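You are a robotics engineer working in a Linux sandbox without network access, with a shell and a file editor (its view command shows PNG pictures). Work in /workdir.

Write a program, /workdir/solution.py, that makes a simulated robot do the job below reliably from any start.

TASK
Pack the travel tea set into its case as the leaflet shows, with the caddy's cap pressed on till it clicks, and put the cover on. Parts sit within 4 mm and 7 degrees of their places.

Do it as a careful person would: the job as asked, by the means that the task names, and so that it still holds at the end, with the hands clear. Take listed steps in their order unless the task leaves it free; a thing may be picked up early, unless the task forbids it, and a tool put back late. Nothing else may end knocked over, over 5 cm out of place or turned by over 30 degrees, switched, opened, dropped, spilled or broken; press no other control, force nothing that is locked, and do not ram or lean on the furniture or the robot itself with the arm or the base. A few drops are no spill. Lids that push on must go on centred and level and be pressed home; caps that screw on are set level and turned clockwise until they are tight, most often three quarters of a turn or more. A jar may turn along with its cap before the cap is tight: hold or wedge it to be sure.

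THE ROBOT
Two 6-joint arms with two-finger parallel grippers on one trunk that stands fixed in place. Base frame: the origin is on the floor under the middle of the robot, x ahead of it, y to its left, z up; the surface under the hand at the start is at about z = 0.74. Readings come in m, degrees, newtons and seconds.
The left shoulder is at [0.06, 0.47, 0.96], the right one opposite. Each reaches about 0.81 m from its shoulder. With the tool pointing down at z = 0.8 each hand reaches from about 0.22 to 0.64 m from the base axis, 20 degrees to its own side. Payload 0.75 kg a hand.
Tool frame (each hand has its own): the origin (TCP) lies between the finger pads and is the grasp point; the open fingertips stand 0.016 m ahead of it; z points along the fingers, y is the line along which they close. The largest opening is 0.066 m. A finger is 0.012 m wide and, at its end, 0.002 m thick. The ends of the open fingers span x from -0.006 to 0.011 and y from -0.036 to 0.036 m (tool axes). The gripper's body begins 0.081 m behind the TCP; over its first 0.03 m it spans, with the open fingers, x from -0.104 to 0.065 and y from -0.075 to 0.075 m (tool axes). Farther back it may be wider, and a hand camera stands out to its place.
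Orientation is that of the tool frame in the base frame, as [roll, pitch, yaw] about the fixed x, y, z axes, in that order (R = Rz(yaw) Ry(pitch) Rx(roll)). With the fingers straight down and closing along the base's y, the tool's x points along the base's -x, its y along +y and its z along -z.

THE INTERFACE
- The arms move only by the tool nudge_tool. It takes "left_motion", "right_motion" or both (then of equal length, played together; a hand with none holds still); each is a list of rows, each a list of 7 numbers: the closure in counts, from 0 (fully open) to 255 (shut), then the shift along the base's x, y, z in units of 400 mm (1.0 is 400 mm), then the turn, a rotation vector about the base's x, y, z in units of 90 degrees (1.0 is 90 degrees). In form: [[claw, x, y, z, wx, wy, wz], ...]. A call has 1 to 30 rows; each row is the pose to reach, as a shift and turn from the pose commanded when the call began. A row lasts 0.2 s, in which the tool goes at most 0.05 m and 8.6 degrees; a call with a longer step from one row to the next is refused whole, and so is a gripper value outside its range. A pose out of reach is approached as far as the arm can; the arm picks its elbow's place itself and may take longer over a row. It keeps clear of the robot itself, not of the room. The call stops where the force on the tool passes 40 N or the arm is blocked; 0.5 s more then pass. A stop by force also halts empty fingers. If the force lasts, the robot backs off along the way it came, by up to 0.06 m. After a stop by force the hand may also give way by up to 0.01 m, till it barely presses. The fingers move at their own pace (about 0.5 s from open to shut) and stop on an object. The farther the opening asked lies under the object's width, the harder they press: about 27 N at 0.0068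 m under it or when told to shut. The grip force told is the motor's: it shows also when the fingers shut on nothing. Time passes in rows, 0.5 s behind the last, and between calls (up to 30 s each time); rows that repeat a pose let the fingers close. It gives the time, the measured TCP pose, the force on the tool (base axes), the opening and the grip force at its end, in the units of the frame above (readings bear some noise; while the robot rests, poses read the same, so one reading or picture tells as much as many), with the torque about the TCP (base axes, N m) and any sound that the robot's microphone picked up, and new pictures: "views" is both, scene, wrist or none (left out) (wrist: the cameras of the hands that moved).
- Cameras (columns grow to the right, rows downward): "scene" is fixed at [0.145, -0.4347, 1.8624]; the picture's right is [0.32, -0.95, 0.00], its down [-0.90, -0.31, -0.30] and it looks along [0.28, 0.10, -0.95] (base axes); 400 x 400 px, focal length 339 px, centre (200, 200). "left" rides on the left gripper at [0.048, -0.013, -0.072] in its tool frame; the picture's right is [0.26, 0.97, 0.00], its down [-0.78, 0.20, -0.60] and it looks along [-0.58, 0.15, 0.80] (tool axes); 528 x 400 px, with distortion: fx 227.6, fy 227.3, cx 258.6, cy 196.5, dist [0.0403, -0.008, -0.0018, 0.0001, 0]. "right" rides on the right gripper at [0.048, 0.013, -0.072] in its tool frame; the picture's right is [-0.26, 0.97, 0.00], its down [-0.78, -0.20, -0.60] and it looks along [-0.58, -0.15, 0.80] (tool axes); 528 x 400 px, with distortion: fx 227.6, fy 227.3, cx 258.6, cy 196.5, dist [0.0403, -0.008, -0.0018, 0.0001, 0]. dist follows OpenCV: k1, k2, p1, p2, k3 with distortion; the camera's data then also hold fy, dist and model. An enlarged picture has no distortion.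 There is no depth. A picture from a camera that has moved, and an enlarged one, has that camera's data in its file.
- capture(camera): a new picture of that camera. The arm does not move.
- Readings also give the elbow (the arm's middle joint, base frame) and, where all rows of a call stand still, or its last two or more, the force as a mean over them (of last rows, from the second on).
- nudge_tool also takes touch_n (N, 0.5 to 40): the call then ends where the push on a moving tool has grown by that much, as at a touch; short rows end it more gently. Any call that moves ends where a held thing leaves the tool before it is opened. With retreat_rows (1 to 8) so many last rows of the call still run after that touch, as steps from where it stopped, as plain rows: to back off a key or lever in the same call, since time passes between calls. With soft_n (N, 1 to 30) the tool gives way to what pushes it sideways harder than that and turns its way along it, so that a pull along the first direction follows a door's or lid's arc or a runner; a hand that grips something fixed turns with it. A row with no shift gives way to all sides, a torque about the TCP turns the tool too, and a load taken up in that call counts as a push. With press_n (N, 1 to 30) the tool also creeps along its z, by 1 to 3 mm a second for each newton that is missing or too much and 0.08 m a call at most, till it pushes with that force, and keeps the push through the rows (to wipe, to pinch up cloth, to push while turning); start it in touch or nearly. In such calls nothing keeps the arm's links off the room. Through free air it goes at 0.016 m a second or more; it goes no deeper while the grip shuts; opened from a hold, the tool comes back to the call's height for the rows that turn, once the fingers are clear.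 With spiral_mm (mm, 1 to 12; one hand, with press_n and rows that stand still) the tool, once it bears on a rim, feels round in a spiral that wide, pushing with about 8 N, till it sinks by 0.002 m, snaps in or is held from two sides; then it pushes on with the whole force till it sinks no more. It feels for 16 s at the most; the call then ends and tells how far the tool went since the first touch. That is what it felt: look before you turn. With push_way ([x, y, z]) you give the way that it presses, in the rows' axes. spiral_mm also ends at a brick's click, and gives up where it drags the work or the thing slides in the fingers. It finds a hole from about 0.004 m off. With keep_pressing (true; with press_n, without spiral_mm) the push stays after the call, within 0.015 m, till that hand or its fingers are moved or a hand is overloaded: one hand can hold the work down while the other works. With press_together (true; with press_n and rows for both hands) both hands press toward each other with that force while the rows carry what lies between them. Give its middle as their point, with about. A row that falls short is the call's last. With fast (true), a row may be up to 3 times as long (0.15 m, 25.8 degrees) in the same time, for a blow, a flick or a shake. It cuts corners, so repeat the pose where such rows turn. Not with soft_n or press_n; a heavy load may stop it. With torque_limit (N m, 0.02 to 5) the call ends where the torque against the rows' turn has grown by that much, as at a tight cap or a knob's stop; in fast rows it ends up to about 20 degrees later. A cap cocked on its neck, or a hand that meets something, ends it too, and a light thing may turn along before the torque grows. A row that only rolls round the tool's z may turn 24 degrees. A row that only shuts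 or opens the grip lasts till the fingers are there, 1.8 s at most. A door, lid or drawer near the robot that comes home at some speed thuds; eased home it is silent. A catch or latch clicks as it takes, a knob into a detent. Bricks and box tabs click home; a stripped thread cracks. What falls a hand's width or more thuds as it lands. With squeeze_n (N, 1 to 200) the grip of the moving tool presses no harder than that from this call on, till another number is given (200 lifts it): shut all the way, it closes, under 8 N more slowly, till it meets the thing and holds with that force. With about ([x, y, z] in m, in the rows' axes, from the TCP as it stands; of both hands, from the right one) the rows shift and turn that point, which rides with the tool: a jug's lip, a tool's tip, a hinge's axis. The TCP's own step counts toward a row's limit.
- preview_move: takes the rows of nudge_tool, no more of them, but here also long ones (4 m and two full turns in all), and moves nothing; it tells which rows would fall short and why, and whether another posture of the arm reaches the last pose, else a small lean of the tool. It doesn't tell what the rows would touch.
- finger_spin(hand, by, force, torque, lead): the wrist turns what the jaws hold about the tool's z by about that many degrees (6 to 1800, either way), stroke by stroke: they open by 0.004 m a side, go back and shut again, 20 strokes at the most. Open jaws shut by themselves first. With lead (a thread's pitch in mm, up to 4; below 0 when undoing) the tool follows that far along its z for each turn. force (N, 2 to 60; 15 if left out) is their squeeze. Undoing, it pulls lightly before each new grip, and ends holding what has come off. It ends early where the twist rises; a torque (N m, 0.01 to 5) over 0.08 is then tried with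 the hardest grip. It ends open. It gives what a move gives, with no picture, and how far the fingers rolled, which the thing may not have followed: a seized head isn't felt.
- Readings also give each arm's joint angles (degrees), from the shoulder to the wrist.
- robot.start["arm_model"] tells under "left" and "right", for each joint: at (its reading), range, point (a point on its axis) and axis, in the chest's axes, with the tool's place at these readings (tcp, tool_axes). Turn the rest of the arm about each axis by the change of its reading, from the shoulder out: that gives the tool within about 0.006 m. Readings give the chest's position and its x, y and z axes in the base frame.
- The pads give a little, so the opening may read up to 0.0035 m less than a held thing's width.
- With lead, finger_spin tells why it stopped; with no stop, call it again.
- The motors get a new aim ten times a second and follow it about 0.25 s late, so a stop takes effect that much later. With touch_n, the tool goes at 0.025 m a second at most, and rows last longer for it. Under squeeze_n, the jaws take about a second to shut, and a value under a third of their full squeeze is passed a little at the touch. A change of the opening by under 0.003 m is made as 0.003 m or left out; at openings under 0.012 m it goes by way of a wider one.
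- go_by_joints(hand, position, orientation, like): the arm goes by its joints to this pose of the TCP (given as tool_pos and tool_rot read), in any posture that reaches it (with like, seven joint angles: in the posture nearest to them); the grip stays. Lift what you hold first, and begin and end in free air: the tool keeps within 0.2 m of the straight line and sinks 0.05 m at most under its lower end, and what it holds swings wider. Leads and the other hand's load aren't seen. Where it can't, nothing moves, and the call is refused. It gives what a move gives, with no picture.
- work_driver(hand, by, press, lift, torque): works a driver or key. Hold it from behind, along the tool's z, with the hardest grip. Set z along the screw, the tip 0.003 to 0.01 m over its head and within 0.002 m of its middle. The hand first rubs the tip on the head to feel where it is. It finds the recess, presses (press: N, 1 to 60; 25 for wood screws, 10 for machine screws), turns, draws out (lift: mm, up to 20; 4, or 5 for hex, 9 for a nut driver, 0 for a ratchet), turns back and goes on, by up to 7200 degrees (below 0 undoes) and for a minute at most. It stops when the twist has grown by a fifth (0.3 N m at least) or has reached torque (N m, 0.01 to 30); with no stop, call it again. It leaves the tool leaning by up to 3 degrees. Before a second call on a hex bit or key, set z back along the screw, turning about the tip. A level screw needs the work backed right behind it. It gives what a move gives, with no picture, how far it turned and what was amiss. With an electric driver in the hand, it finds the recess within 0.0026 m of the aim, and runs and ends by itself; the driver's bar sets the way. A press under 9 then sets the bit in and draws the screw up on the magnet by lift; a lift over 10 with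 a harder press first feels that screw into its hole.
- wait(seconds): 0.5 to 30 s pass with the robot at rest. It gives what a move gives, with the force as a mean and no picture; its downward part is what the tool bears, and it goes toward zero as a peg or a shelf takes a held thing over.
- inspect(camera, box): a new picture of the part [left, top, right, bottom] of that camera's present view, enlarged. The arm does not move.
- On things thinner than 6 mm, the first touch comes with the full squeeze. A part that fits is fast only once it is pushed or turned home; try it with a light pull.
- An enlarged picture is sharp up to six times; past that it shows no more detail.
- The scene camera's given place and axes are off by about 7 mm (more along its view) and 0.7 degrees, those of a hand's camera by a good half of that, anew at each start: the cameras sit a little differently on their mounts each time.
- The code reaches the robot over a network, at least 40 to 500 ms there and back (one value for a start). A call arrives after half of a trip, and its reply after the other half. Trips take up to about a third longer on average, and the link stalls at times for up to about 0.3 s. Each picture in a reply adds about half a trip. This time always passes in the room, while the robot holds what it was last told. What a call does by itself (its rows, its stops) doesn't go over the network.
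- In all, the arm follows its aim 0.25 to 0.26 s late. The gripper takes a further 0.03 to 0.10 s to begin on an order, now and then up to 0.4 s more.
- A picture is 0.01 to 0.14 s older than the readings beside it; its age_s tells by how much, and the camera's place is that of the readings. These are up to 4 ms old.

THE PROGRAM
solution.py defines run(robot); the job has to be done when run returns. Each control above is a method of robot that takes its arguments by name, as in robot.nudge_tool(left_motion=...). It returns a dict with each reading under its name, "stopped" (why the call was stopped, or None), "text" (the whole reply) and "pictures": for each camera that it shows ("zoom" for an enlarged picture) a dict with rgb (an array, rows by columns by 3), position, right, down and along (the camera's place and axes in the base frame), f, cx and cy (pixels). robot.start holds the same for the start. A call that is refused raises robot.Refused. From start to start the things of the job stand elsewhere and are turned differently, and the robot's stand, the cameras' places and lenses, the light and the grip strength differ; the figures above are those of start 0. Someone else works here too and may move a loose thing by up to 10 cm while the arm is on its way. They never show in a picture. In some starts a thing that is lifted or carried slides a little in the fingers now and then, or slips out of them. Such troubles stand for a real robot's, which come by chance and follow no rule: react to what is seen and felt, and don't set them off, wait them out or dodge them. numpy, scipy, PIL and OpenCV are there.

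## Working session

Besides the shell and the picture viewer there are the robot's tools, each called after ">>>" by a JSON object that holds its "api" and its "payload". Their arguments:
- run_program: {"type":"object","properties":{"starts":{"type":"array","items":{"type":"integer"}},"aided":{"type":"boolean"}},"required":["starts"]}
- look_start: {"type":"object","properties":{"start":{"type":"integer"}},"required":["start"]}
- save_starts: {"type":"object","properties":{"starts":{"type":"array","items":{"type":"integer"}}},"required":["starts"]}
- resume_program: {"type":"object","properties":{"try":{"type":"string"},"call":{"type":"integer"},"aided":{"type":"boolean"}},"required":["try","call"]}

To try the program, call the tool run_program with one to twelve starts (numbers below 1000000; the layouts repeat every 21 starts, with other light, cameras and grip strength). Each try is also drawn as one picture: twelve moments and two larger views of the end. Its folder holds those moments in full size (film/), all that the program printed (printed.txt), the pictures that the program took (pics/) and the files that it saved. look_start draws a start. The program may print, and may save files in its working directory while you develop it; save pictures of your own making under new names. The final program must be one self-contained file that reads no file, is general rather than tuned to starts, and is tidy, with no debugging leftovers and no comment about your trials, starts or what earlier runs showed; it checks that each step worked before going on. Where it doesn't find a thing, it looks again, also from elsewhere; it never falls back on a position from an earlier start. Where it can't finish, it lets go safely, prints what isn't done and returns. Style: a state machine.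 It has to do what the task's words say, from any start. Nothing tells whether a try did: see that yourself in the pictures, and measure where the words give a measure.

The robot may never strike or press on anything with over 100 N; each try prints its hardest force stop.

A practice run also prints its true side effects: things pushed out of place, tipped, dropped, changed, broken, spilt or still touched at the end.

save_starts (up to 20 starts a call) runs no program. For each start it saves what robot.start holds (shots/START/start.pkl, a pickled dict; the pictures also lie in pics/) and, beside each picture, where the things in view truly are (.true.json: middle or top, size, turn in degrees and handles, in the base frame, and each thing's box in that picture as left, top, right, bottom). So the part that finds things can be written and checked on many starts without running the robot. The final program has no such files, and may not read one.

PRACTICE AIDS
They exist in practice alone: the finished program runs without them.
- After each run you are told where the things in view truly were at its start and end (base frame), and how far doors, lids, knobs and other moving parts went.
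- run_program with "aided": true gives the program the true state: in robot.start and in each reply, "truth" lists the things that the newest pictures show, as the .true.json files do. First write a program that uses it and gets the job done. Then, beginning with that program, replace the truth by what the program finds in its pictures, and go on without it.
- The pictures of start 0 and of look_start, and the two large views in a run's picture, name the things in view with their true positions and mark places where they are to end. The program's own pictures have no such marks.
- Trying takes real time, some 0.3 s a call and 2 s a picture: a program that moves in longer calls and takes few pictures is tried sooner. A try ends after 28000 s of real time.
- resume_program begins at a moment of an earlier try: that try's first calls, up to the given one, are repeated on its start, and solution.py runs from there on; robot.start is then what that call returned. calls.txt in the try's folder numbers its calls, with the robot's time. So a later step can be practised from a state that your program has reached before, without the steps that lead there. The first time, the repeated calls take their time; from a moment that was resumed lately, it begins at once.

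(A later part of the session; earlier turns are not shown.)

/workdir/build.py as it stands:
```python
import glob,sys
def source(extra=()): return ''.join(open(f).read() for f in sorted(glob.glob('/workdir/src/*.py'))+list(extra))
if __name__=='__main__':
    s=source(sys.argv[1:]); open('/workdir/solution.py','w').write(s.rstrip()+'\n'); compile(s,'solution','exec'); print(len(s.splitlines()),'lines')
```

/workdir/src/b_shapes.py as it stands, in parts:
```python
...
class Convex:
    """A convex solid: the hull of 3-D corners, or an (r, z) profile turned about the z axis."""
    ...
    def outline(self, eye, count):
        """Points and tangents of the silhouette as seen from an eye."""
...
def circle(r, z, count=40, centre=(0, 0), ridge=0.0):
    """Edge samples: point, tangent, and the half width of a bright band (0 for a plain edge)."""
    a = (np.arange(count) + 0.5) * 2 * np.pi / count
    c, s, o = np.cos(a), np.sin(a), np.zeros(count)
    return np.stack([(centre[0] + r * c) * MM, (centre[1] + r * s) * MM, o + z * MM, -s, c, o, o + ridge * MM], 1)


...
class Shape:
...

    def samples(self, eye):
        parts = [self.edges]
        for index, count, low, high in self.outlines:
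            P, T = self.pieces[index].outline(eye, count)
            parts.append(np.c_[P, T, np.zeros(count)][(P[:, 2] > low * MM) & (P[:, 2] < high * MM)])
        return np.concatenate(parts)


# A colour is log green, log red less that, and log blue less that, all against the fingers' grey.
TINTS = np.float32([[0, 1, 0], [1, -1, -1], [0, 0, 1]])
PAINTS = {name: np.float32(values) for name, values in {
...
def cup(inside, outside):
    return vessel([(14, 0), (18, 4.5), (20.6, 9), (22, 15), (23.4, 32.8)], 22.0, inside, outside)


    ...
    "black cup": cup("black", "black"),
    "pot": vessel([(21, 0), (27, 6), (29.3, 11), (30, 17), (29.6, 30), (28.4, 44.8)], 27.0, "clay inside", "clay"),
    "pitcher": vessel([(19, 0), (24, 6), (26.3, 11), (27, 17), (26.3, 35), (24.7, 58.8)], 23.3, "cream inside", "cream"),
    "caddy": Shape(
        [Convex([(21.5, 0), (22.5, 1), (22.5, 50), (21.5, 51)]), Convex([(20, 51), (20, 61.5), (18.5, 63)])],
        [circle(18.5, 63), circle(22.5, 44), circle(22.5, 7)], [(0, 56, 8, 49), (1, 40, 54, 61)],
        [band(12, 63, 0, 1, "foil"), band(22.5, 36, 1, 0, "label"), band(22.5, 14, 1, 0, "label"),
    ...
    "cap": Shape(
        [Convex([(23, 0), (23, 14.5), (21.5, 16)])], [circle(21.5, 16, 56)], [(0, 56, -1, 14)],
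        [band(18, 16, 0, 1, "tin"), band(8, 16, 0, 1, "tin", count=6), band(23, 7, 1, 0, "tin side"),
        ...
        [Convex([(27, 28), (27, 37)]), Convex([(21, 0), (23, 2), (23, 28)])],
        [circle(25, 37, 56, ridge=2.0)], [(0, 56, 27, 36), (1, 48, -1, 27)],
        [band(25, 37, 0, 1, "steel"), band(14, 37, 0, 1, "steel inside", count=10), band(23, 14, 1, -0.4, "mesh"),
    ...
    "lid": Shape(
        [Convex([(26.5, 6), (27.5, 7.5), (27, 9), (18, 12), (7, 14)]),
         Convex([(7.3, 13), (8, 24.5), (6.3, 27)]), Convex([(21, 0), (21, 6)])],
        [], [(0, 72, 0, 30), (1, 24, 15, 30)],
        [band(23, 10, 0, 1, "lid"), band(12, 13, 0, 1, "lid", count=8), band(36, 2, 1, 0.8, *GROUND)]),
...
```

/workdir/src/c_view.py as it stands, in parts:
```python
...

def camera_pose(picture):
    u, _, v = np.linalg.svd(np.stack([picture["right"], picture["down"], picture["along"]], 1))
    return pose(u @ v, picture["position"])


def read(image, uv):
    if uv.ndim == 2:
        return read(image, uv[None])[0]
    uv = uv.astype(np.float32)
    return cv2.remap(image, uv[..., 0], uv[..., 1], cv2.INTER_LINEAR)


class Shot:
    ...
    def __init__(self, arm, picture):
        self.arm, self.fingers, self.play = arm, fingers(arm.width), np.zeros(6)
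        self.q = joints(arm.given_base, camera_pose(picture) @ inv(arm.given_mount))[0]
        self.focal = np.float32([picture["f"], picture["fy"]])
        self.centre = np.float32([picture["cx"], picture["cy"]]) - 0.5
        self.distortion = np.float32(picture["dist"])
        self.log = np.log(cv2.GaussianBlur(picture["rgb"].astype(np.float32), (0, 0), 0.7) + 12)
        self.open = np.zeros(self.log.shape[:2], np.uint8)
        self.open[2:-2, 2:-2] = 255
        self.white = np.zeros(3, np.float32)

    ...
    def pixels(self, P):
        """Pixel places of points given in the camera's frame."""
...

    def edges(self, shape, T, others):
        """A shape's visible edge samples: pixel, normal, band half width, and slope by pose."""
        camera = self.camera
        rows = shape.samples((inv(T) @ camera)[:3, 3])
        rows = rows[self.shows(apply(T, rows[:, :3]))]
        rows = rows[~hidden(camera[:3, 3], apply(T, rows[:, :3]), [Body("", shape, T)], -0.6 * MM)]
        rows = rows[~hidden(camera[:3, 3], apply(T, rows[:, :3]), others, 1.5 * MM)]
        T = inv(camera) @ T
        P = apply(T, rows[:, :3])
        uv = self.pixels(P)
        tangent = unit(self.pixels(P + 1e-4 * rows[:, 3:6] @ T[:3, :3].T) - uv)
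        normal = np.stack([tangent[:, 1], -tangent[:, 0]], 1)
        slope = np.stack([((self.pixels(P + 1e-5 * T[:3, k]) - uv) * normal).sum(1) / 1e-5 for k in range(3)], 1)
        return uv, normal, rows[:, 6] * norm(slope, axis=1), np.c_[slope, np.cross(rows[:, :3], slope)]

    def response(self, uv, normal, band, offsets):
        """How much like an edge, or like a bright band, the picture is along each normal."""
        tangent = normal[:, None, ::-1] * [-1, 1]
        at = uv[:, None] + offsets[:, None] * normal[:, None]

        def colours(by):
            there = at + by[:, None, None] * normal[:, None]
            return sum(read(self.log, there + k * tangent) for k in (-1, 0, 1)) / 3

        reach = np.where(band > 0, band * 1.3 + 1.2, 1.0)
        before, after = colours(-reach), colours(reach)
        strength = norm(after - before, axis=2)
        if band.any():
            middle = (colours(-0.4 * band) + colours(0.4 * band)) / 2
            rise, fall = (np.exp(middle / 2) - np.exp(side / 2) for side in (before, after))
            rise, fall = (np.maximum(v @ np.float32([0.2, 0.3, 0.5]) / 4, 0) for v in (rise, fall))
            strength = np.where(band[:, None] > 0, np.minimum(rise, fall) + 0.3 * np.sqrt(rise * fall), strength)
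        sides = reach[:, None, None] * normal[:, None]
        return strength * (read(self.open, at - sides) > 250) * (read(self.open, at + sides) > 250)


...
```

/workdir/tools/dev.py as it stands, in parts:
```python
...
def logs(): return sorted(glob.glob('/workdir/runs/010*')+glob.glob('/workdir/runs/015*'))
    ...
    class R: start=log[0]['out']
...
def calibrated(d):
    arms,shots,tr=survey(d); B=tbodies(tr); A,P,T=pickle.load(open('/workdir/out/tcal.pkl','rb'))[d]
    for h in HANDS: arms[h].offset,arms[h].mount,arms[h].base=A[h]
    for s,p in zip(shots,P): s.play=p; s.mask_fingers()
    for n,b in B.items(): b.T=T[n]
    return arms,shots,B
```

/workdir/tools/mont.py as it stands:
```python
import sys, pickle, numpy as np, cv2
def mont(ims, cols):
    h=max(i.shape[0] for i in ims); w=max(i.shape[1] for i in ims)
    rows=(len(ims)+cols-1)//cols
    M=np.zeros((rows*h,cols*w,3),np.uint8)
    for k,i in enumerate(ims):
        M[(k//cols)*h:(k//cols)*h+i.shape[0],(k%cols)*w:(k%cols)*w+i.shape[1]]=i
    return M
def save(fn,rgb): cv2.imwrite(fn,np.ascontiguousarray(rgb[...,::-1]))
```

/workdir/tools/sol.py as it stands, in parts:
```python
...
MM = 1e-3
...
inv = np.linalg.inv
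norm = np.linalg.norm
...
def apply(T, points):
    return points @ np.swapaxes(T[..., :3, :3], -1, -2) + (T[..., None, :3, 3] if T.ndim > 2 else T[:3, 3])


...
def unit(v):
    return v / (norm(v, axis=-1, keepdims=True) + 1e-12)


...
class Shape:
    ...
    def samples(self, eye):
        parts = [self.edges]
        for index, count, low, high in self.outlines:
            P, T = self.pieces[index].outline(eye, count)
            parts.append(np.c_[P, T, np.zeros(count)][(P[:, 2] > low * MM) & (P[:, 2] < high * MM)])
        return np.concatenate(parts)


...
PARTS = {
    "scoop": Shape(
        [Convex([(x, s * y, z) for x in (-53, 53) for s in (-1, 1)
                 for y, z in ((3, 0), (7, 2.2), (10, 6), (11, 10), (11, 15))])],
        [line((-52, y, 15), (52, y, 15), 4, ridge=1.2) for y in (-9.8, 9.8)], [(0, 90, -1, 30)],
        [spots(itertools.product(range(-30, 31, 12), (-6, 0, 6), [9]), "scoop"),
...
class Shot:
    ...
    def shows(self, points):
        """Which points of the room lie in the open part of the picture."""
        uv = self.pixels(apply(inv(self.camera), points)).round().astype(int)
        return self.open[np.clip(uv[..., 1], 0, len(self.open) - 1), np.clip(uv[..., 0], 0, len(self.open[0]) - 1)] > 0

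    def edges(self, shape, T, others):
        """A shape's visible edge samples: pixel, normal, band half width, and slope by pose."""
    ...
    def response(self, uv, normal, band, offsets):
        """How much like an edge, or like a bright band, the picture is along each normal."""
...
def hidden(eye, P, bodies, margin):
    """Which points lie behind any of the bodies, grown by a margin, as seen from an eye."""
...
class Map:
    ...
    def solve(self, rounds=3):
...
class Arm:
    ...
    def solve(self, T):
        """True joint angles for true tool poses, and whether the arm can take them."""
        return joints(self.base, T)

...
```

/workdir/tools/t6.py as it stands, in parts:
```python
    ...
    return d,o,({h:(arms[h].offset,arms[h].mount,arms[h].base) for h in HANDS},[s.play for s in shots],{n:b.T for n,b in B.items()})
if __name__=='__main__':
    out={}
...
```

View /workdir/out/m1.png

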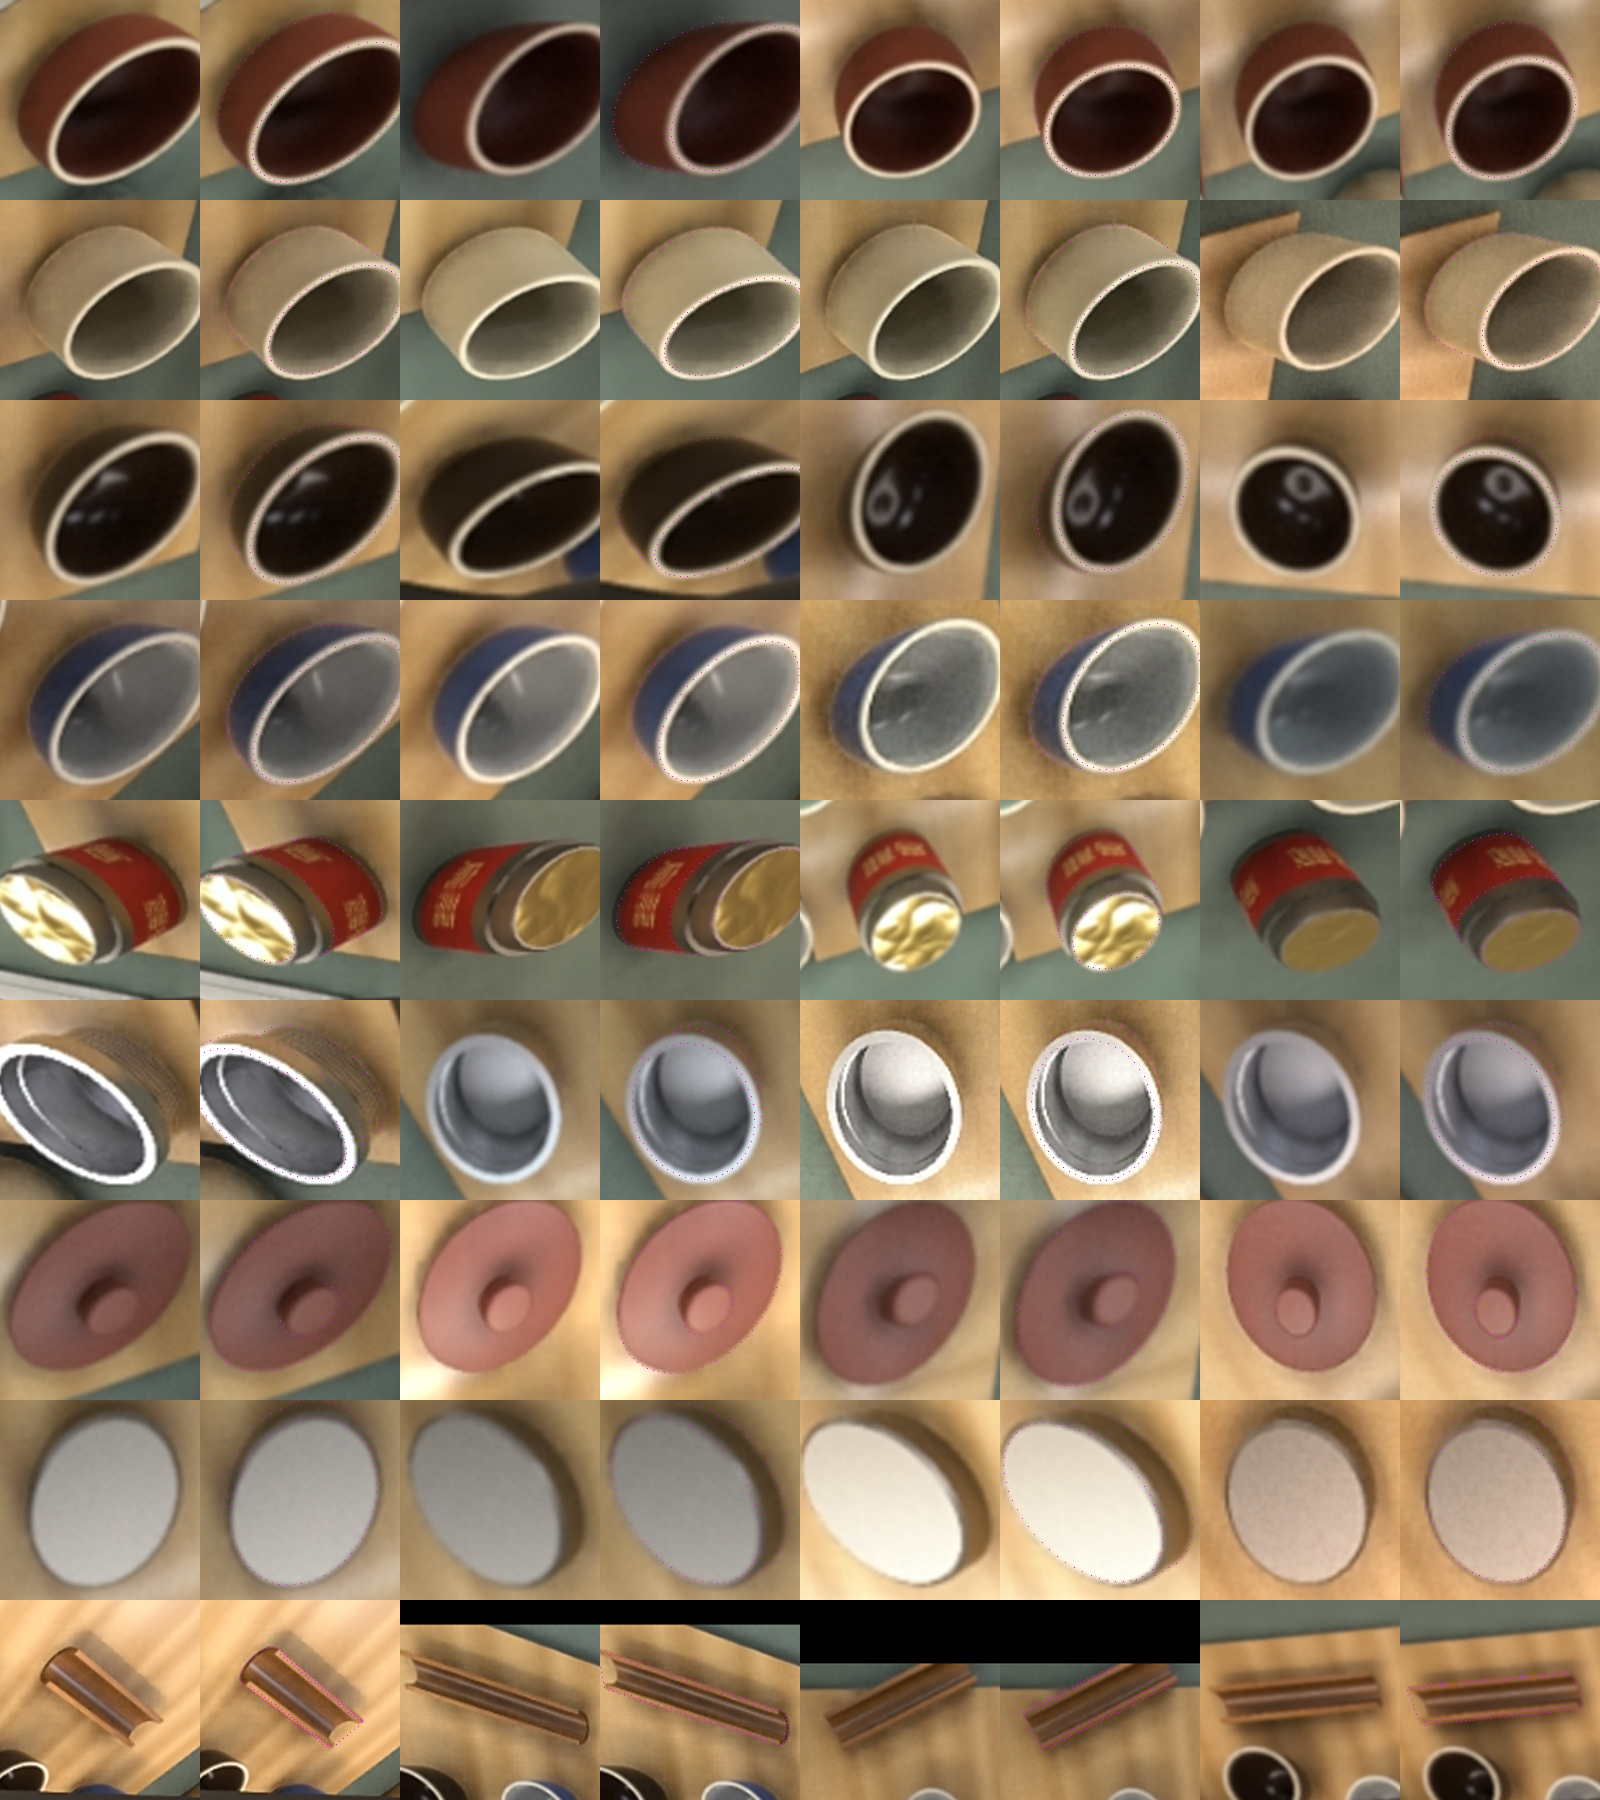

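```bash
cd /workdir/tools; export OMP_NUM_THREADS=1 OPENBLAS_NUM_THREADS=1; cat > v3.py <<'E'
# residuals of the shape models
from dev import *
from multiprocessing import Pool
def one(d):
    arms,shots,B=calibrated(d); out=[]
    for n,b in B.items():
        if b.tilt or n not in list(PARTS)+['cover']: continue
        others=[o for o in B.values() if o is not b]
        for s in shots:
            cam=s.camera
            if norm(b.middle-cam[:3,3])>(.36 if n!='cover' else .6): continue
            eye=(inv(b.T)@cam)[:3,3]; rows=b.shape.samples(eye); idx=np.arange(len(rows))
            k=s.shows(apply(b.T,rows[:,:3])); rows,idx=rows[k],idx[k]
            k=~hidden(cam[:3,3],apply(b.T,rows[:,:3]),[b],-.6*MM); rows,idx=rows[k],idx[k]
            k=~hidden(cam[:3,3],apply(b.T,rows[:,:3]),others,1.5*MM); rows,idx=rows[k],idx[k]
            if len(rows)<10: continue
            uv,nr,bd,J=s.edges(b.shape,b.T,others); off=np.arange(-3.5,3.6,.25); R=s.response(uv,nr,bd,off)
            i=R.argmax(1); ok=(i>0)&(i<len(off)-1)&(R.max(1)>.12)
            for r,ix,j,o in zip(rows[ok],idx[ok],J[ok],off[i[ok]]): out.append((n,ix<len(b.shape.edges),r,j[:3],o))
    return out
if __name__=='__main__':
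    D=sum(Pool(2).map(one,logs()),[]); pickle.dump(D,open('../out/v3.pkl','wb'))
    for n in PARTS:
        if n=='scoop': continue
        E=[e for e in D if e[0]==n]; rows=np.array([e[2] for e in E]); J=np.array([e[3] for e in E])*1e-3; o=np.array([e[4] for e in E]); ed=np.array([e[1] for e in E])
        r=np.hypot(rows[:,0],rows[:,1]); jr=(J[:,:2]*rows[:,:2]).sum(1)/r; jz=J[:,2]; r*=1e3; z=rows[:,2]*1e3; t=n+': '
        for key in sorted(set(zip(r[ed].round(1),z[ed].round(1)))):
            k=ed&(abs(r-key[0])<.1)&(abs(z-key[1])<.1); A=np.c_[jr[k],jz[k]]; x=np.zeros(2)
            for _ in range(20): w=1/(1+((o[k]-A@x)/.6)**2); x=np.linalg.solve(A.T@(A*w[:,None]),A.T@(w*o[k]))
            t+=f' circle{tuple(map(float,key))}->{(np.array(key)+x).round(2)} mad{np.median(abs(o[k]-A@x)):.2f}'
        t+='\n    outline '
        for zz in np.unique((z[~ed]/3).round()):
            k=~ed&((z/3).round()==zz)
            if k.sum()>40:
                g=np.hypot(jr[k],jz[k]); sg=np.sign(jr[k]); m=o[k]*sg/g
                t+=f' z{z[k].mean():.0f}r{r[k].mean():.1f}:{np.median(m):+.2f}({np.median(abs(m-np.median(m))):.1f})'
        print(t)
E
python v3.py
```

```text
green cup:  circle(22.0, 32.8)->[22.15 33.06] mad0.24
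    outline  z5r18.1:+0.48(0.2) z9r20.6:+0.31(0.3) z15r22.0:-0.41(0.6) z21r22.5:-0.55(1.3) z24r22.7:-0.64(1.0) z27r23.0:-0.70(1.5)
blue cup:  circle(22.0, 32.8)->[21.81 33.31] mad0.24
    outline  z9r20.6:-1.51(1.0) z15r22.0:-1.03(0.8)
white cup:  circle(22.0, 32.8)->[21.94 33.1 ] mad0.23
    outline  z9r20.6:+0.00(0.3) z15r22.0:+0.00(0.3)
black cup:  circle(22.0, 32.8)->[22.35 33.21] mad0.17
    outline  z9r20.6:-3.06(1.0) z15r22.0:-2.39(0.6)
pot:  circle(27.0, 44.8)->[27.25 44.9 ] mad0.14
    outline  z6r27.0:+0.31(0.1) z11r29.3:+0.00(0.3) z17r30.0:-0.50(0.2) z30r29.6:-2.35(0.5)
pitcher:  circle(23.3, 58.8)->[23.89 59.24] mad0.22
    outline  z6r24.0:+0.62(0.2) z11r26.3:+0.35(0.3) z17r27.0:+0.32(0.3) z36r26.2:+0.28(0.3)
caddy:  circle(18.5, 63.0)->[18.97 62.86] mad0.43 circle(22.5, 7.0)->[21.9   3.85] mad0.47 circle(22.5, 44.0)->[22.59 44.07] mad0.43
    outline 
cap:  circle(21.5, 16.0)->[21.57 15.56] mad0.26
    outline  z0r23.0:-0.69(0.7) z6r23.0:-2.13(0.2) z9r23.0:-2.07(0.2) z12r23.0:-1.79(0.2)
infuser:  circle(25.0, 37.0)->[25.33 37.05] mad0.24
    outline  z2r23.0:+0.00(0.7) z28r27.0:-1.97(1.1)
lid: 
    outline  z7r27.5:+0.18(0.4) z9r27.0:+0.00(0.2) z18r7.6:-1.89(0.5) z24r8.0:-1.73(0.3)
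```

```bash
cd /workdir; export OMP_NUM_THREADS=1 OPENBLAS_NUM_THREADS=1; cat > tools/ed.py <<'E'
def sub(f,a,b):
    f=f if f.startswith('/') else '/workdir/'+f
    s=open(f).read(); assert s.count(a)>=1,(f,a); open(f,'w').write(s.replace(a,b))
E
cd tools; python - <<'E'
from ed import sub
f='src/c_view.py'
sub(f,'''        self.log = np.log(cv2.GaussianBlur(picture["rgb"].astype(np.float32), (0, 0), 0.7) + 12)
''','''        self.light = cv2.GaussianBlur(picture["rgb"].astype(np.float32) ** GAMMA, (0, 0), 0.7)
        self.log = np.log(self.light ** (1 / GAMMA) + 12)
''')
sub(f,'read(self.log, there + k * tangent)','read(self.light, there + k * tangent)')
sub(f,'''        strength = norm(after - before, axis=2)
''','''        level = GAMMA * ((before + after).mean(1, keepdims=True) / 2 + 16 ** GAMMA)
        strength = norm((after - before) / level, axis=2)
''')
sub(f,'''            rise, fall = (np.exp(middle / 2) - np.exp(side / 2) for side in (before, after))
            rise, fall = (np.maximum(v @ np.float32([0.2, 0.3, 0.5]) / 4, 0) for v in (rise, fall))
''','''            rise, fall = (np.maximum((middle - side) / level @ np.float32([0.3, 0.45, 0.75]), 0) for side in (before, after))
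''')
sub(f,'def camera_pose','import os; GAMMA=float(os.environ.get("GAMMA",1))\ndef camera_pose')
E
python v3.py; GAMMA=2.2 python v3.py
```

```text
green cup:  circle(22.0, 32.8)->[22.14 33.06] mad0.23
    outline  z5r18.1:+0.40(0.2) z9r20.6:+0.16(0.4) z15r22.0:-1.50(1.2) z21r22.5:-2.27(1.9) z24r22.7:-1.27(1.2) z27r23.0:-0.89(1.5)
blue cup:  circle(22.0, 32.8)->[21.81 33.29] mad0.25
    outline  z9r20.6:-2.31(1.5) z15r22.0:-1.27(0.8)
white cup:  circle(22.0, 32.8)->[21.93 33.11] mad0.23
    outline  z9r20.6:-0.23(0.2) z15r22.0:-0.29(0.3)
black cup:  circle(22.0, 32.8)->[22.36 33.21] mad0.17
    outline  z9r20.6:-3.12(1.1) z15r22.0:-2.70(0.7) z27r22.9:-3.22(0.3)
pot:  circle(27.0, 44.8)->[27.24 44.95] mad0.15
    outline  z6r27.0:+0.59(0.2) z11r29.3:+0.22(0.2) z17r30.0:-0.23(0.2) z30r29.6:-2.43(0.5)
pitcher:  circle(23.3, 58.8)->[23.9  59.25] mad0.21
    outline  z6r24.0:+0.38(0.2) z11r26.3:+0.23(0.2) z17r27.0:+0.14(0.2) z36r26.2:+0.00(0.4)
caddy:  circle(18.5, 63.0)->[18.79 63.07] mad0.45 circle(22.5, 7.0)->[22.11  2.26] mad0.28 circle(22.5, 44.0)->[22.6  44.42] mad0.42
    outline 
cap:  circle(21.5, 16.0)->[21.37 15.94] mad0.15
    outline  z0r23.0:-0.42(0.4) z6r23.0:-2.33(0.3) z9r23.0:-2.16(0.1) z12r23.0:-1.94(0.2)
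infuser:  circle(25.0, 37.0)->[25.32 37.05] mad0.24
    outline  z2r23.0:+0.00(0.7) z28r27.0:-2.12(1.1)
lid: 
    outline  z7r27.5:+0.25(0.3) z9r27.0:+0.00(0.2) z18r7.6:-2.01(0.4) z24r8.0:-1.76(0.3)
green cup:  circle(22.0, 32.8)->[22.12 33.16] mad0.21
    outline  z5r18.1:+0.40(0.2) z9r20.6:+0.00(0.5) z15r22.0:-2.18(1.0) z21r22.5:-2.71(1.4) z24r22.7:-1.38(0.9) z27r23.0:-1.00(1.5)
blue cup:  circle(22.0, 32.8)->[21.83 33.3 ] mad0.21
    outline  z9r20.6:-2.95(1.3) z15r22.0:-1.57(0.9)
white cup:  circle(22.0, 32.8)->[21.97 33.25] mad0.22
    outline  z9r20.6:-0.36(0.3) z15r22.0:-0.71(0.6)
black cup:  circle(22.0, 32.8)->[22.3  33.19] mad0.18
    outline  z9r20.6:-3.25(0.7) z15r22.0:-2.67(0.7) z24r22.7:-3.22(0.4) z27r22.9:-3.07(0.2)
pot:  circle(27.0, 44.8)->[27.18 45.01] mad0.13
    outline  z6r27.0:+0.84(0.2) z11r29.3:+0.34(0.2) z17r30.0:+0.00(0.2) z30r29.6:-2.46(0.4)
pitcher:  circle(23.3, 58.8)->[23.91 59.4 ] mad0.22
    outline  z6r24.0:+0.34(0.3) z11r26.3:+0.00(0.3) z17r27.0:+0.00(0.3) z36r26.2:+0.00(0.4)
caddy:  circle(18.5, 63.0)->[18.65 63.22] mad0.48 circle(22.5, 7.0)->[22.53  2.35] mad0.25 circle(22.5, 44.0)->[22.68 44.89] mad0.48
    outline 
cap:  circle(21.5, 16.0)->[21.23 16.22] mad0.19
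    outline  z0r23.0:-0.28(0.5) z6r23.0:-2.39(0.3) z9r23.0:-2.20(0.1) z12r23.0:-2.03(0.2)
infuser:  circle(25.0, 37.0)->[25.3  37.02] mad0.23
    outline  z2r23.0:+0.00(0.7) z28r27.0:-2.25(1.1)
lid: 
    outline  z7r27.5:+0.27(0.3) z9r27.0:+0.24(0.2) z18r7.6:-2.09(0.4) z24r8.0:-1.77(0.3)
```

```bash
cd /workdir/tools; export OMP_NUM_THREADS=1 OPENBLAS_NUM_THREADS=1; python - <<'E'
from ed import sub
f='src/c_view.py'
sub(f,'import os; GAMMA=float(os.environ.get("GAMMA",1))\ndef camera_pose','GAMMA = 2.2\n\n\ndef camera_pose')
sub(f,'''        rows = shape.samples((inv(T) @ camera)[:3, 3])
''','''        rows = self.samples(shape, T)
''')
sub(f,'''    def edges(self, shape, T, others):
''','''    def samples(self, shape, T):
        """A shape's drawn edges, and its silhouettes where they keep clear of those."""
        T = inv(self.camera) @ T
        parts, drawn = [shape.edges], self.pixels(apply(T, shape.edges[:, :3]))
        for index, count, low, high in shape.outlines:
            P, tangents = shape.pieces[index].outline(inv(T)[:3, 3], count)
            seen = apply(T, P)
            apart = norm(self.pixels(seen)[:, None] - drawn, axis=2).min(1, initial=np.inf)
            keep = (P[:, 2] > low * MM) & (P[:, 2] < high * MM) & (apart > 3 + 0.4 / np.maximum(seen[:, 2], 0.05))
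            parts.append(np.c_[P, tangents, np.zeros(count)][keep])
        return np.concatenate(parts)

    def edges(self, shape, T, others):
''')
f='src/b_shapes.py'
s=open('../'+f).read(); a=s.index('    def samples(self, eye):'); b=s.index('\n# A colour is'); open('../'+f,'w').write(s[:a].rstrip('\n')+'\n\n'+s[b:])
sub(f,'[(14, 0), (18, 4.5), (20.6, 9), (22, 15), (23.4, 32.8)], 22.0','[(14, 0), (18.3, 4.5), (20.6, 9), (22, 15), (23.4, 33.2)], 22.0')
sub(f,'[(21, 0), (27, 6), (29.3, 11), (30, 17), (29.6, 30), (28.4, 44.8)], 27.0','[(21, 0), (27.7, 6), (29.6, 11), (30, 17), (29.6, 30), (28.5, 45.1)], 27.15')
sub(f,'[(19, 0), (24, 6), (26.3, 11), (27, 17), (26.3, 35), (24.7, 58.8)], 23.3','[(19, 0), (24.4, 6), (26.4, 11), (27, 17), (26.4, 35), (25.2, 59.3)], 23.9')
sub(f,'[circle(18.5, 63), circle(22.5, 44), circle(22.5, 7)]','[circle(18.7, 63), circle(22.5, 44.7), circle(22.5, 2.5)]')
sub(f,'circle(25, 37, 56, ridge=2.0)','circle(25.3, 37, 56, ridge=1.8)')
sub(f,'circle(21.5, 16, 56)','circle(21.3, 16, 56)')
sub(f,'Convex([(26.5, 6), (27.5, 7.5), (27, 9),','Convex([(26.5, 6), (27.6, 7.5), (27.2, 9),')
sub('tools/v3.py','rows=b.shape.samples(eye)','rows=s.samples(b.shape,b.T)')
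sub('tools/v3.py','np.arange(-3.5,3.6,.25)','np.arange(-2.5,2.6,.125)')
E
python t6.py | cut -d' ' -f1- | sed 's/.*play/play/'; python v3.py
```

```text
play [0.03 0.04 0.04 0.11 0.09 0.05] chi blu4 bla8 sco31 boa8 pot3 pit1 cas5 gre2 inf2 lid7 cap3 cad1 whi3 10s
play [0.02 0.04 0.04 0.27 0.06 0.07] chi pot1 pit2 cad1 gre2 blu2 bla4 lid2 sco1 cap1 boa4 inf3 cas3 9s
play [0.02 0.04 0.02 0.08 0.11 0.07] chi blu3 bla7 sco5 boa13 inf4 pot1 pit2 lid7 cap2 cas3 cad2 gre2 whi2 9s
play [0.02 0.03 0.02 0.07 0.1  0.05] chi pit1 cad1 blu1 lid4 cap1 boa6 pot3 sco2 cas4 gre2 bla5 inf3 10s
play [0.01 0.03 0.02 0.08 0.06 0.04] chi pot1 pit2 cad1 blu4 whi2 bla6 lid3 cap1 boa4 inf1 sco4 cas3 gre3 10s
play [0.02 0.02 0.02 0.1  0.08 0.05] chi pot1 pit3 gre3 blu4 lid2 cap1 boa7 sco2 cad5 inf2 bla5 cas3 9s
play [0.03 0.02 0.02 0.1  0.05 0.07] chi pot1 pit2 cad2 blu3 whi3 lid3 sco1 cap1 boa3 inf3 cas3 gre3 bla8 9s
play [0.02 0.03 0.03 0.1  0.06 0.05] chi cas1 pot1 pit4 cad2 blu5 bla8 inf4 lid14 cap1 boa3 whi3 gre1 9s
play [0.02 0.04 0.03 0.16 0.07 0.06] chi pot1 pit3 cad1 blu2 whi2 bla4 lid5 sco7 boa5 gre2 inf2 cap3 cas4 9s
play [0.02 0.02 0.01 0.09 0.06 0.06] chi pot2 pit4 gre3 blu4 whi4 bla7 lid7 cap1 boa5 cad5 sco8 inf2 cas2 9s
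play [0.03 0.03 0.03 0.12 0.09 0.05] chi gre3 bla8 lid6 sco75 boa13 inf6 pot3 cap2 cas3 cad3 blu1 whi3 9s
play [0.02 0.02 0.01 0.06 0.06 0.06] chi pot3 blu4 bla5 lid7 sco5 cap1 boa4 cad4 inf2 cas6 gre2 8s
play [0.01 0.03 0.02 0.06 0.08 0.07] chi pot3 pit2 cad1 blu3 bla10 lid15 sco3 cap1 boa8 gre2 inf2 cas2 9s
play [0.02 0.03 0.01 0.08 0.07 0.05] chi cas3 pit3 blu3 bla6 lid2 cap1 boa6 sco3 cad5 inf2 gre4 8s
play [0.03 0.02 0.03 0.1  0.08 0.05] chi pot3 pit3 gre1 blu4 whi2 lid6 boa6 cap4 cas2 cad3 inf2 bla5 9s
play [0.03 0.02 0.05 0.24 0.22 0.12] chi pot2 pit2 cad1 gre3 blu4 whi2 bla5 lid8 cap0 boa4 inf2 cas2 9s
green cup:  circle(22.0, 33.2)->[22.13 33.28] mad0.19
    outline  z5r18.4:+0.11(0.1) z9r20.6:+0.17(0.2) z15r22.0:+0.09(0.2)
blue cup:  circle(22.0, 33.2)->[21.83 33.72] mad0.20
    outline  z9r20.6:-0.58(0.2)
white cup:  circle(22.0, 33.2)->[22.   33.13] mad0.24
    outline  z9r20.6:-0.18(0.2)
black cup:  circle(22.0, 33.2)->[22.31 33.59] mad0.17
    outline  z5r18.4:-0.35(0.2) z9r20.6:-0.20(0.2)
pot:  circle(27.2, 45.1)->[27.3  45.28] mad0.12
    outline  z6r27.7:+0.12(0.2) z11r29.6:+0.00(0.1) z17r30.0:+0.00(0.2)
pitcher:  circle(23.9, 59.3)->[24.04 59.5 ] mad0.16
    outline  z6r24.4:+0.00(0.2) z11r26.4:+0.00(0.2) z17r27.0:+0.18(0.2)
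caddy:  circle(18.7, 63.0)->[18.76 63.15] mad0.37 circle(22.5, 2.5)->[22.52  1.91] mad0.23 circle(22.5, 44.7)->[22.59 44.74] mad0.31
    outline 
cap:  circle(21.3, 16.0)->[21.25 15.95] mad0.17
    outline  z0r23.0:+0.00(0.2)
infuser:  circle(25.3, 37.0)->[25.38 37.15] mad0.17
    outline  z2r23.0:+0.19(0.4) z28r27.0:+1.16(0.4)
lid: 
    outline  z7r27.6:+0.00(0.4) z9r27.2:-0.12(0.2) z18r7.6:-1.73(0.6) z24r8.0:-1.87(0.3)
```

```bash
cd /workdir/tools; export OMP_NUM_THREADS=1 OPENBLAS_NUM_THREADS=1; python - <<'E'
from ed import sub
f='src/b_shapes.py'
sub(f,'(23.4, 33.2)], 22.0','(23.4, 33.4)], 22.07')
sub(f,'(28.5, 45.1)], 27.15','(28.5, 45.3)], 27.3')
sub(f,'(25.2, 59.3)], 23.9','(25.2, 59.5)], 24.05')
sub(f,'circle(22.5, 2.5)','circle(22.5, 2)')
sub(f,'[], [(0, 72, 0, 30), (1, 24, 15, 30)]','[circle(6.3, 27, 16)], [(0, 72, 0, 30)]')
E
cat > v4.py <<'E'
# paints
from dev import *
from multiprocessing import Pool
def one(d):
    arms,shots,B=calibrated(d); out={}
    for n,b in B.items():
        if b.tilt: continue
        others=[o for o in B.values() if o is not b]
        for s in shots:
            cam=s.camera
            for k,(pts,nr,paints) in enumerate(b.shape.patches):
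                P=apply(b.T,pts); eye=cam[:3,3]; face=(unit(eye-P)*(nr@b.T[:3,:3].T)).sum(1)
                ok=s.shows(P)&(face>.25)&(norm(P-eye,axis=1)<(.45 if n in PARTS else .6))
                if not ok.any(): continue
                P=P[ok]; P=P[~hidden(eye,P,others,2*MM)]
                if len(P): out.setdefault((paints[0] if len(paints)==1 else '/'.join(paints),n,k),[]).append(read(s.log,s.pixels(apply(inv(cam),P)))@TINTS-s.white)
    return out
if __name__=='__main__':
    D={}
    for o in Pool(2).map(one,logs()):
        for k,v in o.items(): D.setdefault(k,[]).extend(v)
    D={k:np.concatenate(v) for k,v in D.items()}; pickle.dump(D,open('../out/v4.pkl','wb'))
    for k in sorted(D):
        if k[0]=='table/wood': continue
        v=D[k]; p=np.percentile(v,[5,16,50,84,95],axis=0); print(f'{k[0]:13s}{k[1]:10s}{k[2]} n{len(v):5d} med',p[2],'sd',(p[3]-p[1])/2,'5-95',p[0],p[4])
E
python v4.py; python v3.py | grep -A1 lid
```

```text
black        black cup 1 n  888 med [-0.43  0.24 -0.21] sd [0.19 0.08 0.1 ] 5-95 [-0.72  0.05 -0.29] [ 0.39  0.3  -0.01]
black        black cup 2 n  158 med [-0.02  0.2  -0.32] sd [0.2  0.02 0.05] 5-95 [-0.23  0.17 -0.4 ] [ 0.41  0.23 -0.25]
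blue         blue cup  2 n   74 med [ 0.42 -0.04  0.21] sd [0.17 0.08 0.08] 5-95 [ 0.21 -0.19  0.05] [0.65 0.06 0.32]
blue inside  blue cup  1 n  843 med [ 0.93 -0.05  0.03] sd [0.13 0.01 0.02] 5-95 [ 0.66 -0.07 -0.01] [ 1.09 -0.03  0.05]
clay         pot       2 n  246 med [ 0.2   0.56 -0.29] sd [0.07 0.02 0.03] 5-95 [ 0.07  0.53 -0.34] [ 0.32  0.6  -0.24]
clay inside  pot       1 n  669 med [-0.41  0.56 -0.18] sd [0.2  0.11 0.08] 5-95 [-0.75  0.29 -0.26] [ 0.01  0.61 -0.02]
cream        pitcher   2 n  215 med [ 1.21  0.08 -0.21] sd [0.09 0.02 0.02] 5-95 [ 0.98  0.06 -0.26] [ 1.32  0.12 -0.18]
cream inside pitcher   1 n  609 med [ 0.71  0.05 -0.16] sd [0.24 0.02 0.04] 5-95 [ 0.25  0.03 -0.27] [ 1.02  0.08 -0.13]
foam         case      0 n 1837 med [ 1.11  0.03 -0.01] sd [0.13 0.01 0.01] 5-95 [ 0.81  0.01 -0.04] [1.26 0.05 0.01]
foam         case      1 n 1808 med [ 1.11  0.03 -0.01] sd [0.08 0.01 0.01] 5-95 [ 0.98  0.02 -0.03] [1.24 0.05 0.01]
foil         caddy     0 n 1046 med [ 1.17  0.12 -0.46] sd [0.29 0.06 0.13] 5-95 [ 0.98 -0.03 -0.51] [ 1.77  0.14 -0.03]
green        green cup 2 n  186 med [ 1.05 -0.06 -0.25] sd [0.09 0.04 0.03] 5-95 [ 0.89 -0.1  -0.3 ] [ 1.18  0.   -0.21]
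green inside green cup 1 n  796 med [ 0.94 -0.15 -0.15] sd [0.14 0.02 0.02] 5-95 [ 0.67 -0.18 -0.19] [ 1.13 -0.11 -0.11]
handle       cover     2 n  396 med [ 0.55  0.21 -0.1 ] sd [0.29 0.07 0.06] 5-95 [ 0.34  0.06 -0.18] [ 1.31  0.26 -0.01]
label        caddy     1 n  414 med [ 0.18  0.9  -0.3 ] sd [0.15 0.13 0.06] 5-95 [-0.04  0.65 -0.38] [ 0.51  1.06 -0.18]
label        caddy     2 n  390 med [ 0.01  0.84 -0.27] sd [0.17 0.12 0.08] 5-95 [-0.2   0.57 -0.37] [ 0.4   0.99 -0.14]
lid          lid       0 n 1486 med [ 0.88  0.34 -0.09] sd [0.08 0.04 0.04] 5-95 [ 0.75  0.29 -0.19] [ 1.03  0.4  -0.05]
lid          lid       1 n  754 med [ 0.87  0.32 -0.07] sd [0.12 0.04 0.02] 5-95 [ 0.64  0.26 -0.11] [ 1.    0.38 -0.04]
mesh         infuser   2 n   86 med [ 0.77  0.15 -0.25] sd [0.12 0.08 0.08] 5-95 [ 0.43 -0.12 -0.3 ] [ 0.89  0.18 -0.04]
paper        leaflet   0 n 1859 med [ 1.54 -0.   -0.01] sd [0.2  0.1  0.19] 5-95 [ 1.09 -0.02 -0.42] [1.69 0.21 0.02]
paper        leaflet   1 n  497 med [ 1.6  -0.01 -0.  ] sd [0.1  0.02 0.02] 5-95 [ 1.33 -0.06 -0.03] [1.73 0.01 0.02]
rim          black cup 0 n 1401 med [ 1.39  0.05 -0.1 ] sd [0.13 0.02 0.03] 5-95 [ 1.15  0.01 -0.17] [ 1.56  0.09 -0.06]
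rim          blue cup  0 n 1346 med [ 1.48  0.01 -0.06] sd [0.09 0.02 0.03] 5-95 [ 1.31 -0.03 -0.1 ] [1.61 0.04 0.  ]
rim          green cup 0 n 1323 med [ 1.52 -0.01 -0.11] sd [0.1  0.03 0.03] 5-95 [ 1.34 -0.05 -0.16] [ 1.66  0.04 -0.08]
rim          pitcher   0 n  966 med [ 1.52  0.01 -0.09] sd [0.1  0.02 0.02] 5-95 [ 1.36 -0.04 -0.12] [ 1.67  0.04 -0.05]
rim          pot       0 n 1048 med [ 1.4   0.05 -0.08] sd [0.11 0.04 0.02] 5-95 [ 1.19 -0.01 -0.12] [ 1.58  0.1  -0.05]
rim          white cup 0 n  731 med [ 1.52  0.01 -0.07] sd [0.1  0.02 0.02] 5-95 [ 1.31 -0.02 -0.11] [ 1.63  0.04 -0.03]
scoop        scoop     0 n 1159 med [ 0.53  0.28 -0.34] sd [0.17 0.05 0.12] 5-95 [ 0.28  0.19 -0.51] [ 0.85  0.35 -0.14]
scoop        scoop     1 n  351 med [ 0.67  0.27 -0.31] sd [0.14 0.03 0.06] 5-95 [ 0.44  0.2  -0.47] [ 0.91  0.33 -0.15]
steel        infuser   0 n 1149 med [ 1.59 -0.03  0.02] sd [0.23 0.03 0.03] 5-95 [ 1.15 -0.07 -0.04] [1.82 0.03 0.06]
steel inside infuser   1 n  702 med [ 0.87 -0.03  0.06] sd [0.21 0.01 0.02] 5-95 [ 0.57 -0.05  0.03] [ 1.48 -0.02  0.08]
table        basket    2 n  879 med [ 0.82 -0.11 -0.07] sd [0.08 0.02 0.02] 5-95 [ 0.61 -0.14 -0.1 ] [ 0.98 -0.09 -0.03]
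table        board     1 n 2280 med [ 1.01 -0.12 -0.07] sd [0.16 0.02 0.02] 5-95 [ 0.74 -0.15 -0.1 ] [ 1.25 -0.09 -0.03]
table        cover     3 n  510 med [ 0.91 -0.12 -0.07] sd [0.16 0.01 0.01] 5-95 [ 0.61 -0.14 -0.1 ] [ 1.09 -0.09 -0.05]
table        leaflet   2 n 1444 med [ 1.15 -0.12 -0.07] sd [0.07 0.01 0.02] 5-95 [ 1.   -0.14 -0.09] [ 1.26 -0.1  -0.04]
tin          cap       0 n 1478 med [ 1.48  0.02 -0.04] sd [0.21 0.01 0.02] 5-95 [ 1.13 -0.04 -0.07] [1.73 0.04 0.  ]
tin          cap       1 n  564 med [ 1.49  0.01 -0.04] sd [0.2  0.01 0.02] 5-95 [ 1.13 -0.05 -0.06] [1.74 0.03 0.01]
tin side     cap       2 n  351 med [ 0.57  0.2  -0.36] sd [0.11 0.02 0.05] 5-95 [ 0.43  0.16 -0.42] [ 0.77  0.23 -0.27]
white        white cup 2 n   91 med [ 1.09  0.04 -0.09] sd [0.1  0.06 0.05] 5-95 [ 0.84 -0.04 -0.17] [ 1.3   0.11 -0.03]
white inside white cup 1 n  457 med [ 0.97 -0.   -0.02] sd [0.14 0.01 0.02] 5-95 [ 0.68 -0.02 -0.04] [1.16 0.01 0.01]
wicker       basket    0 n 1183 med [ 1.07  0.2  -0.34] sd [0.22 0.04 0.07] 5-95 [ 0.68  0.13 -0.43] [ 1.34  0.29 -0.14]
wicker/cloth basket    1 n 1168 med [ 0.7   0.21 -0.19] sd [0.36 0.27 0.2 ] 5-95 [ 0.18 -0.07 -0.41] [1.26 0.62 0.15]
wood         board     0 n 1984 med [ 1.37  0.16 -0.32] sd [0.13 0.02 0.05] 5-95 [ 1.13  0.1  -0.38] [ 1.56  0.19 -0.21]
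wood         case      2 n 1144 med [ 1.42  0.13 -0.24] sd [0.14 0.03 0.08] 5-95 [ 1.18  0.05 -0.34] [ 1.64  0.17 -0.1 ]
wood         cover     0 n  859 med [ 1.36  0.18 -0.35] sd [0.11 0.02 0.05] 5-95 [ 1.19  0.12 -0.41] [ 1.57  0.21 -0.25]
wood         cover     1 n  568 med [ 1.35  0.18 -0.36] sd [0.11 0.02 0.06] 5-95 [ 1.15  0.12 -0.43] [ 1.56  0.21 -0.22]
lid:  circle(6.3, 27.0)->[ 6.33 23.43] mad0.33
    outline  z7r27.6:+0.00(0.4) z9r27.2:-0.11(0.2)
```

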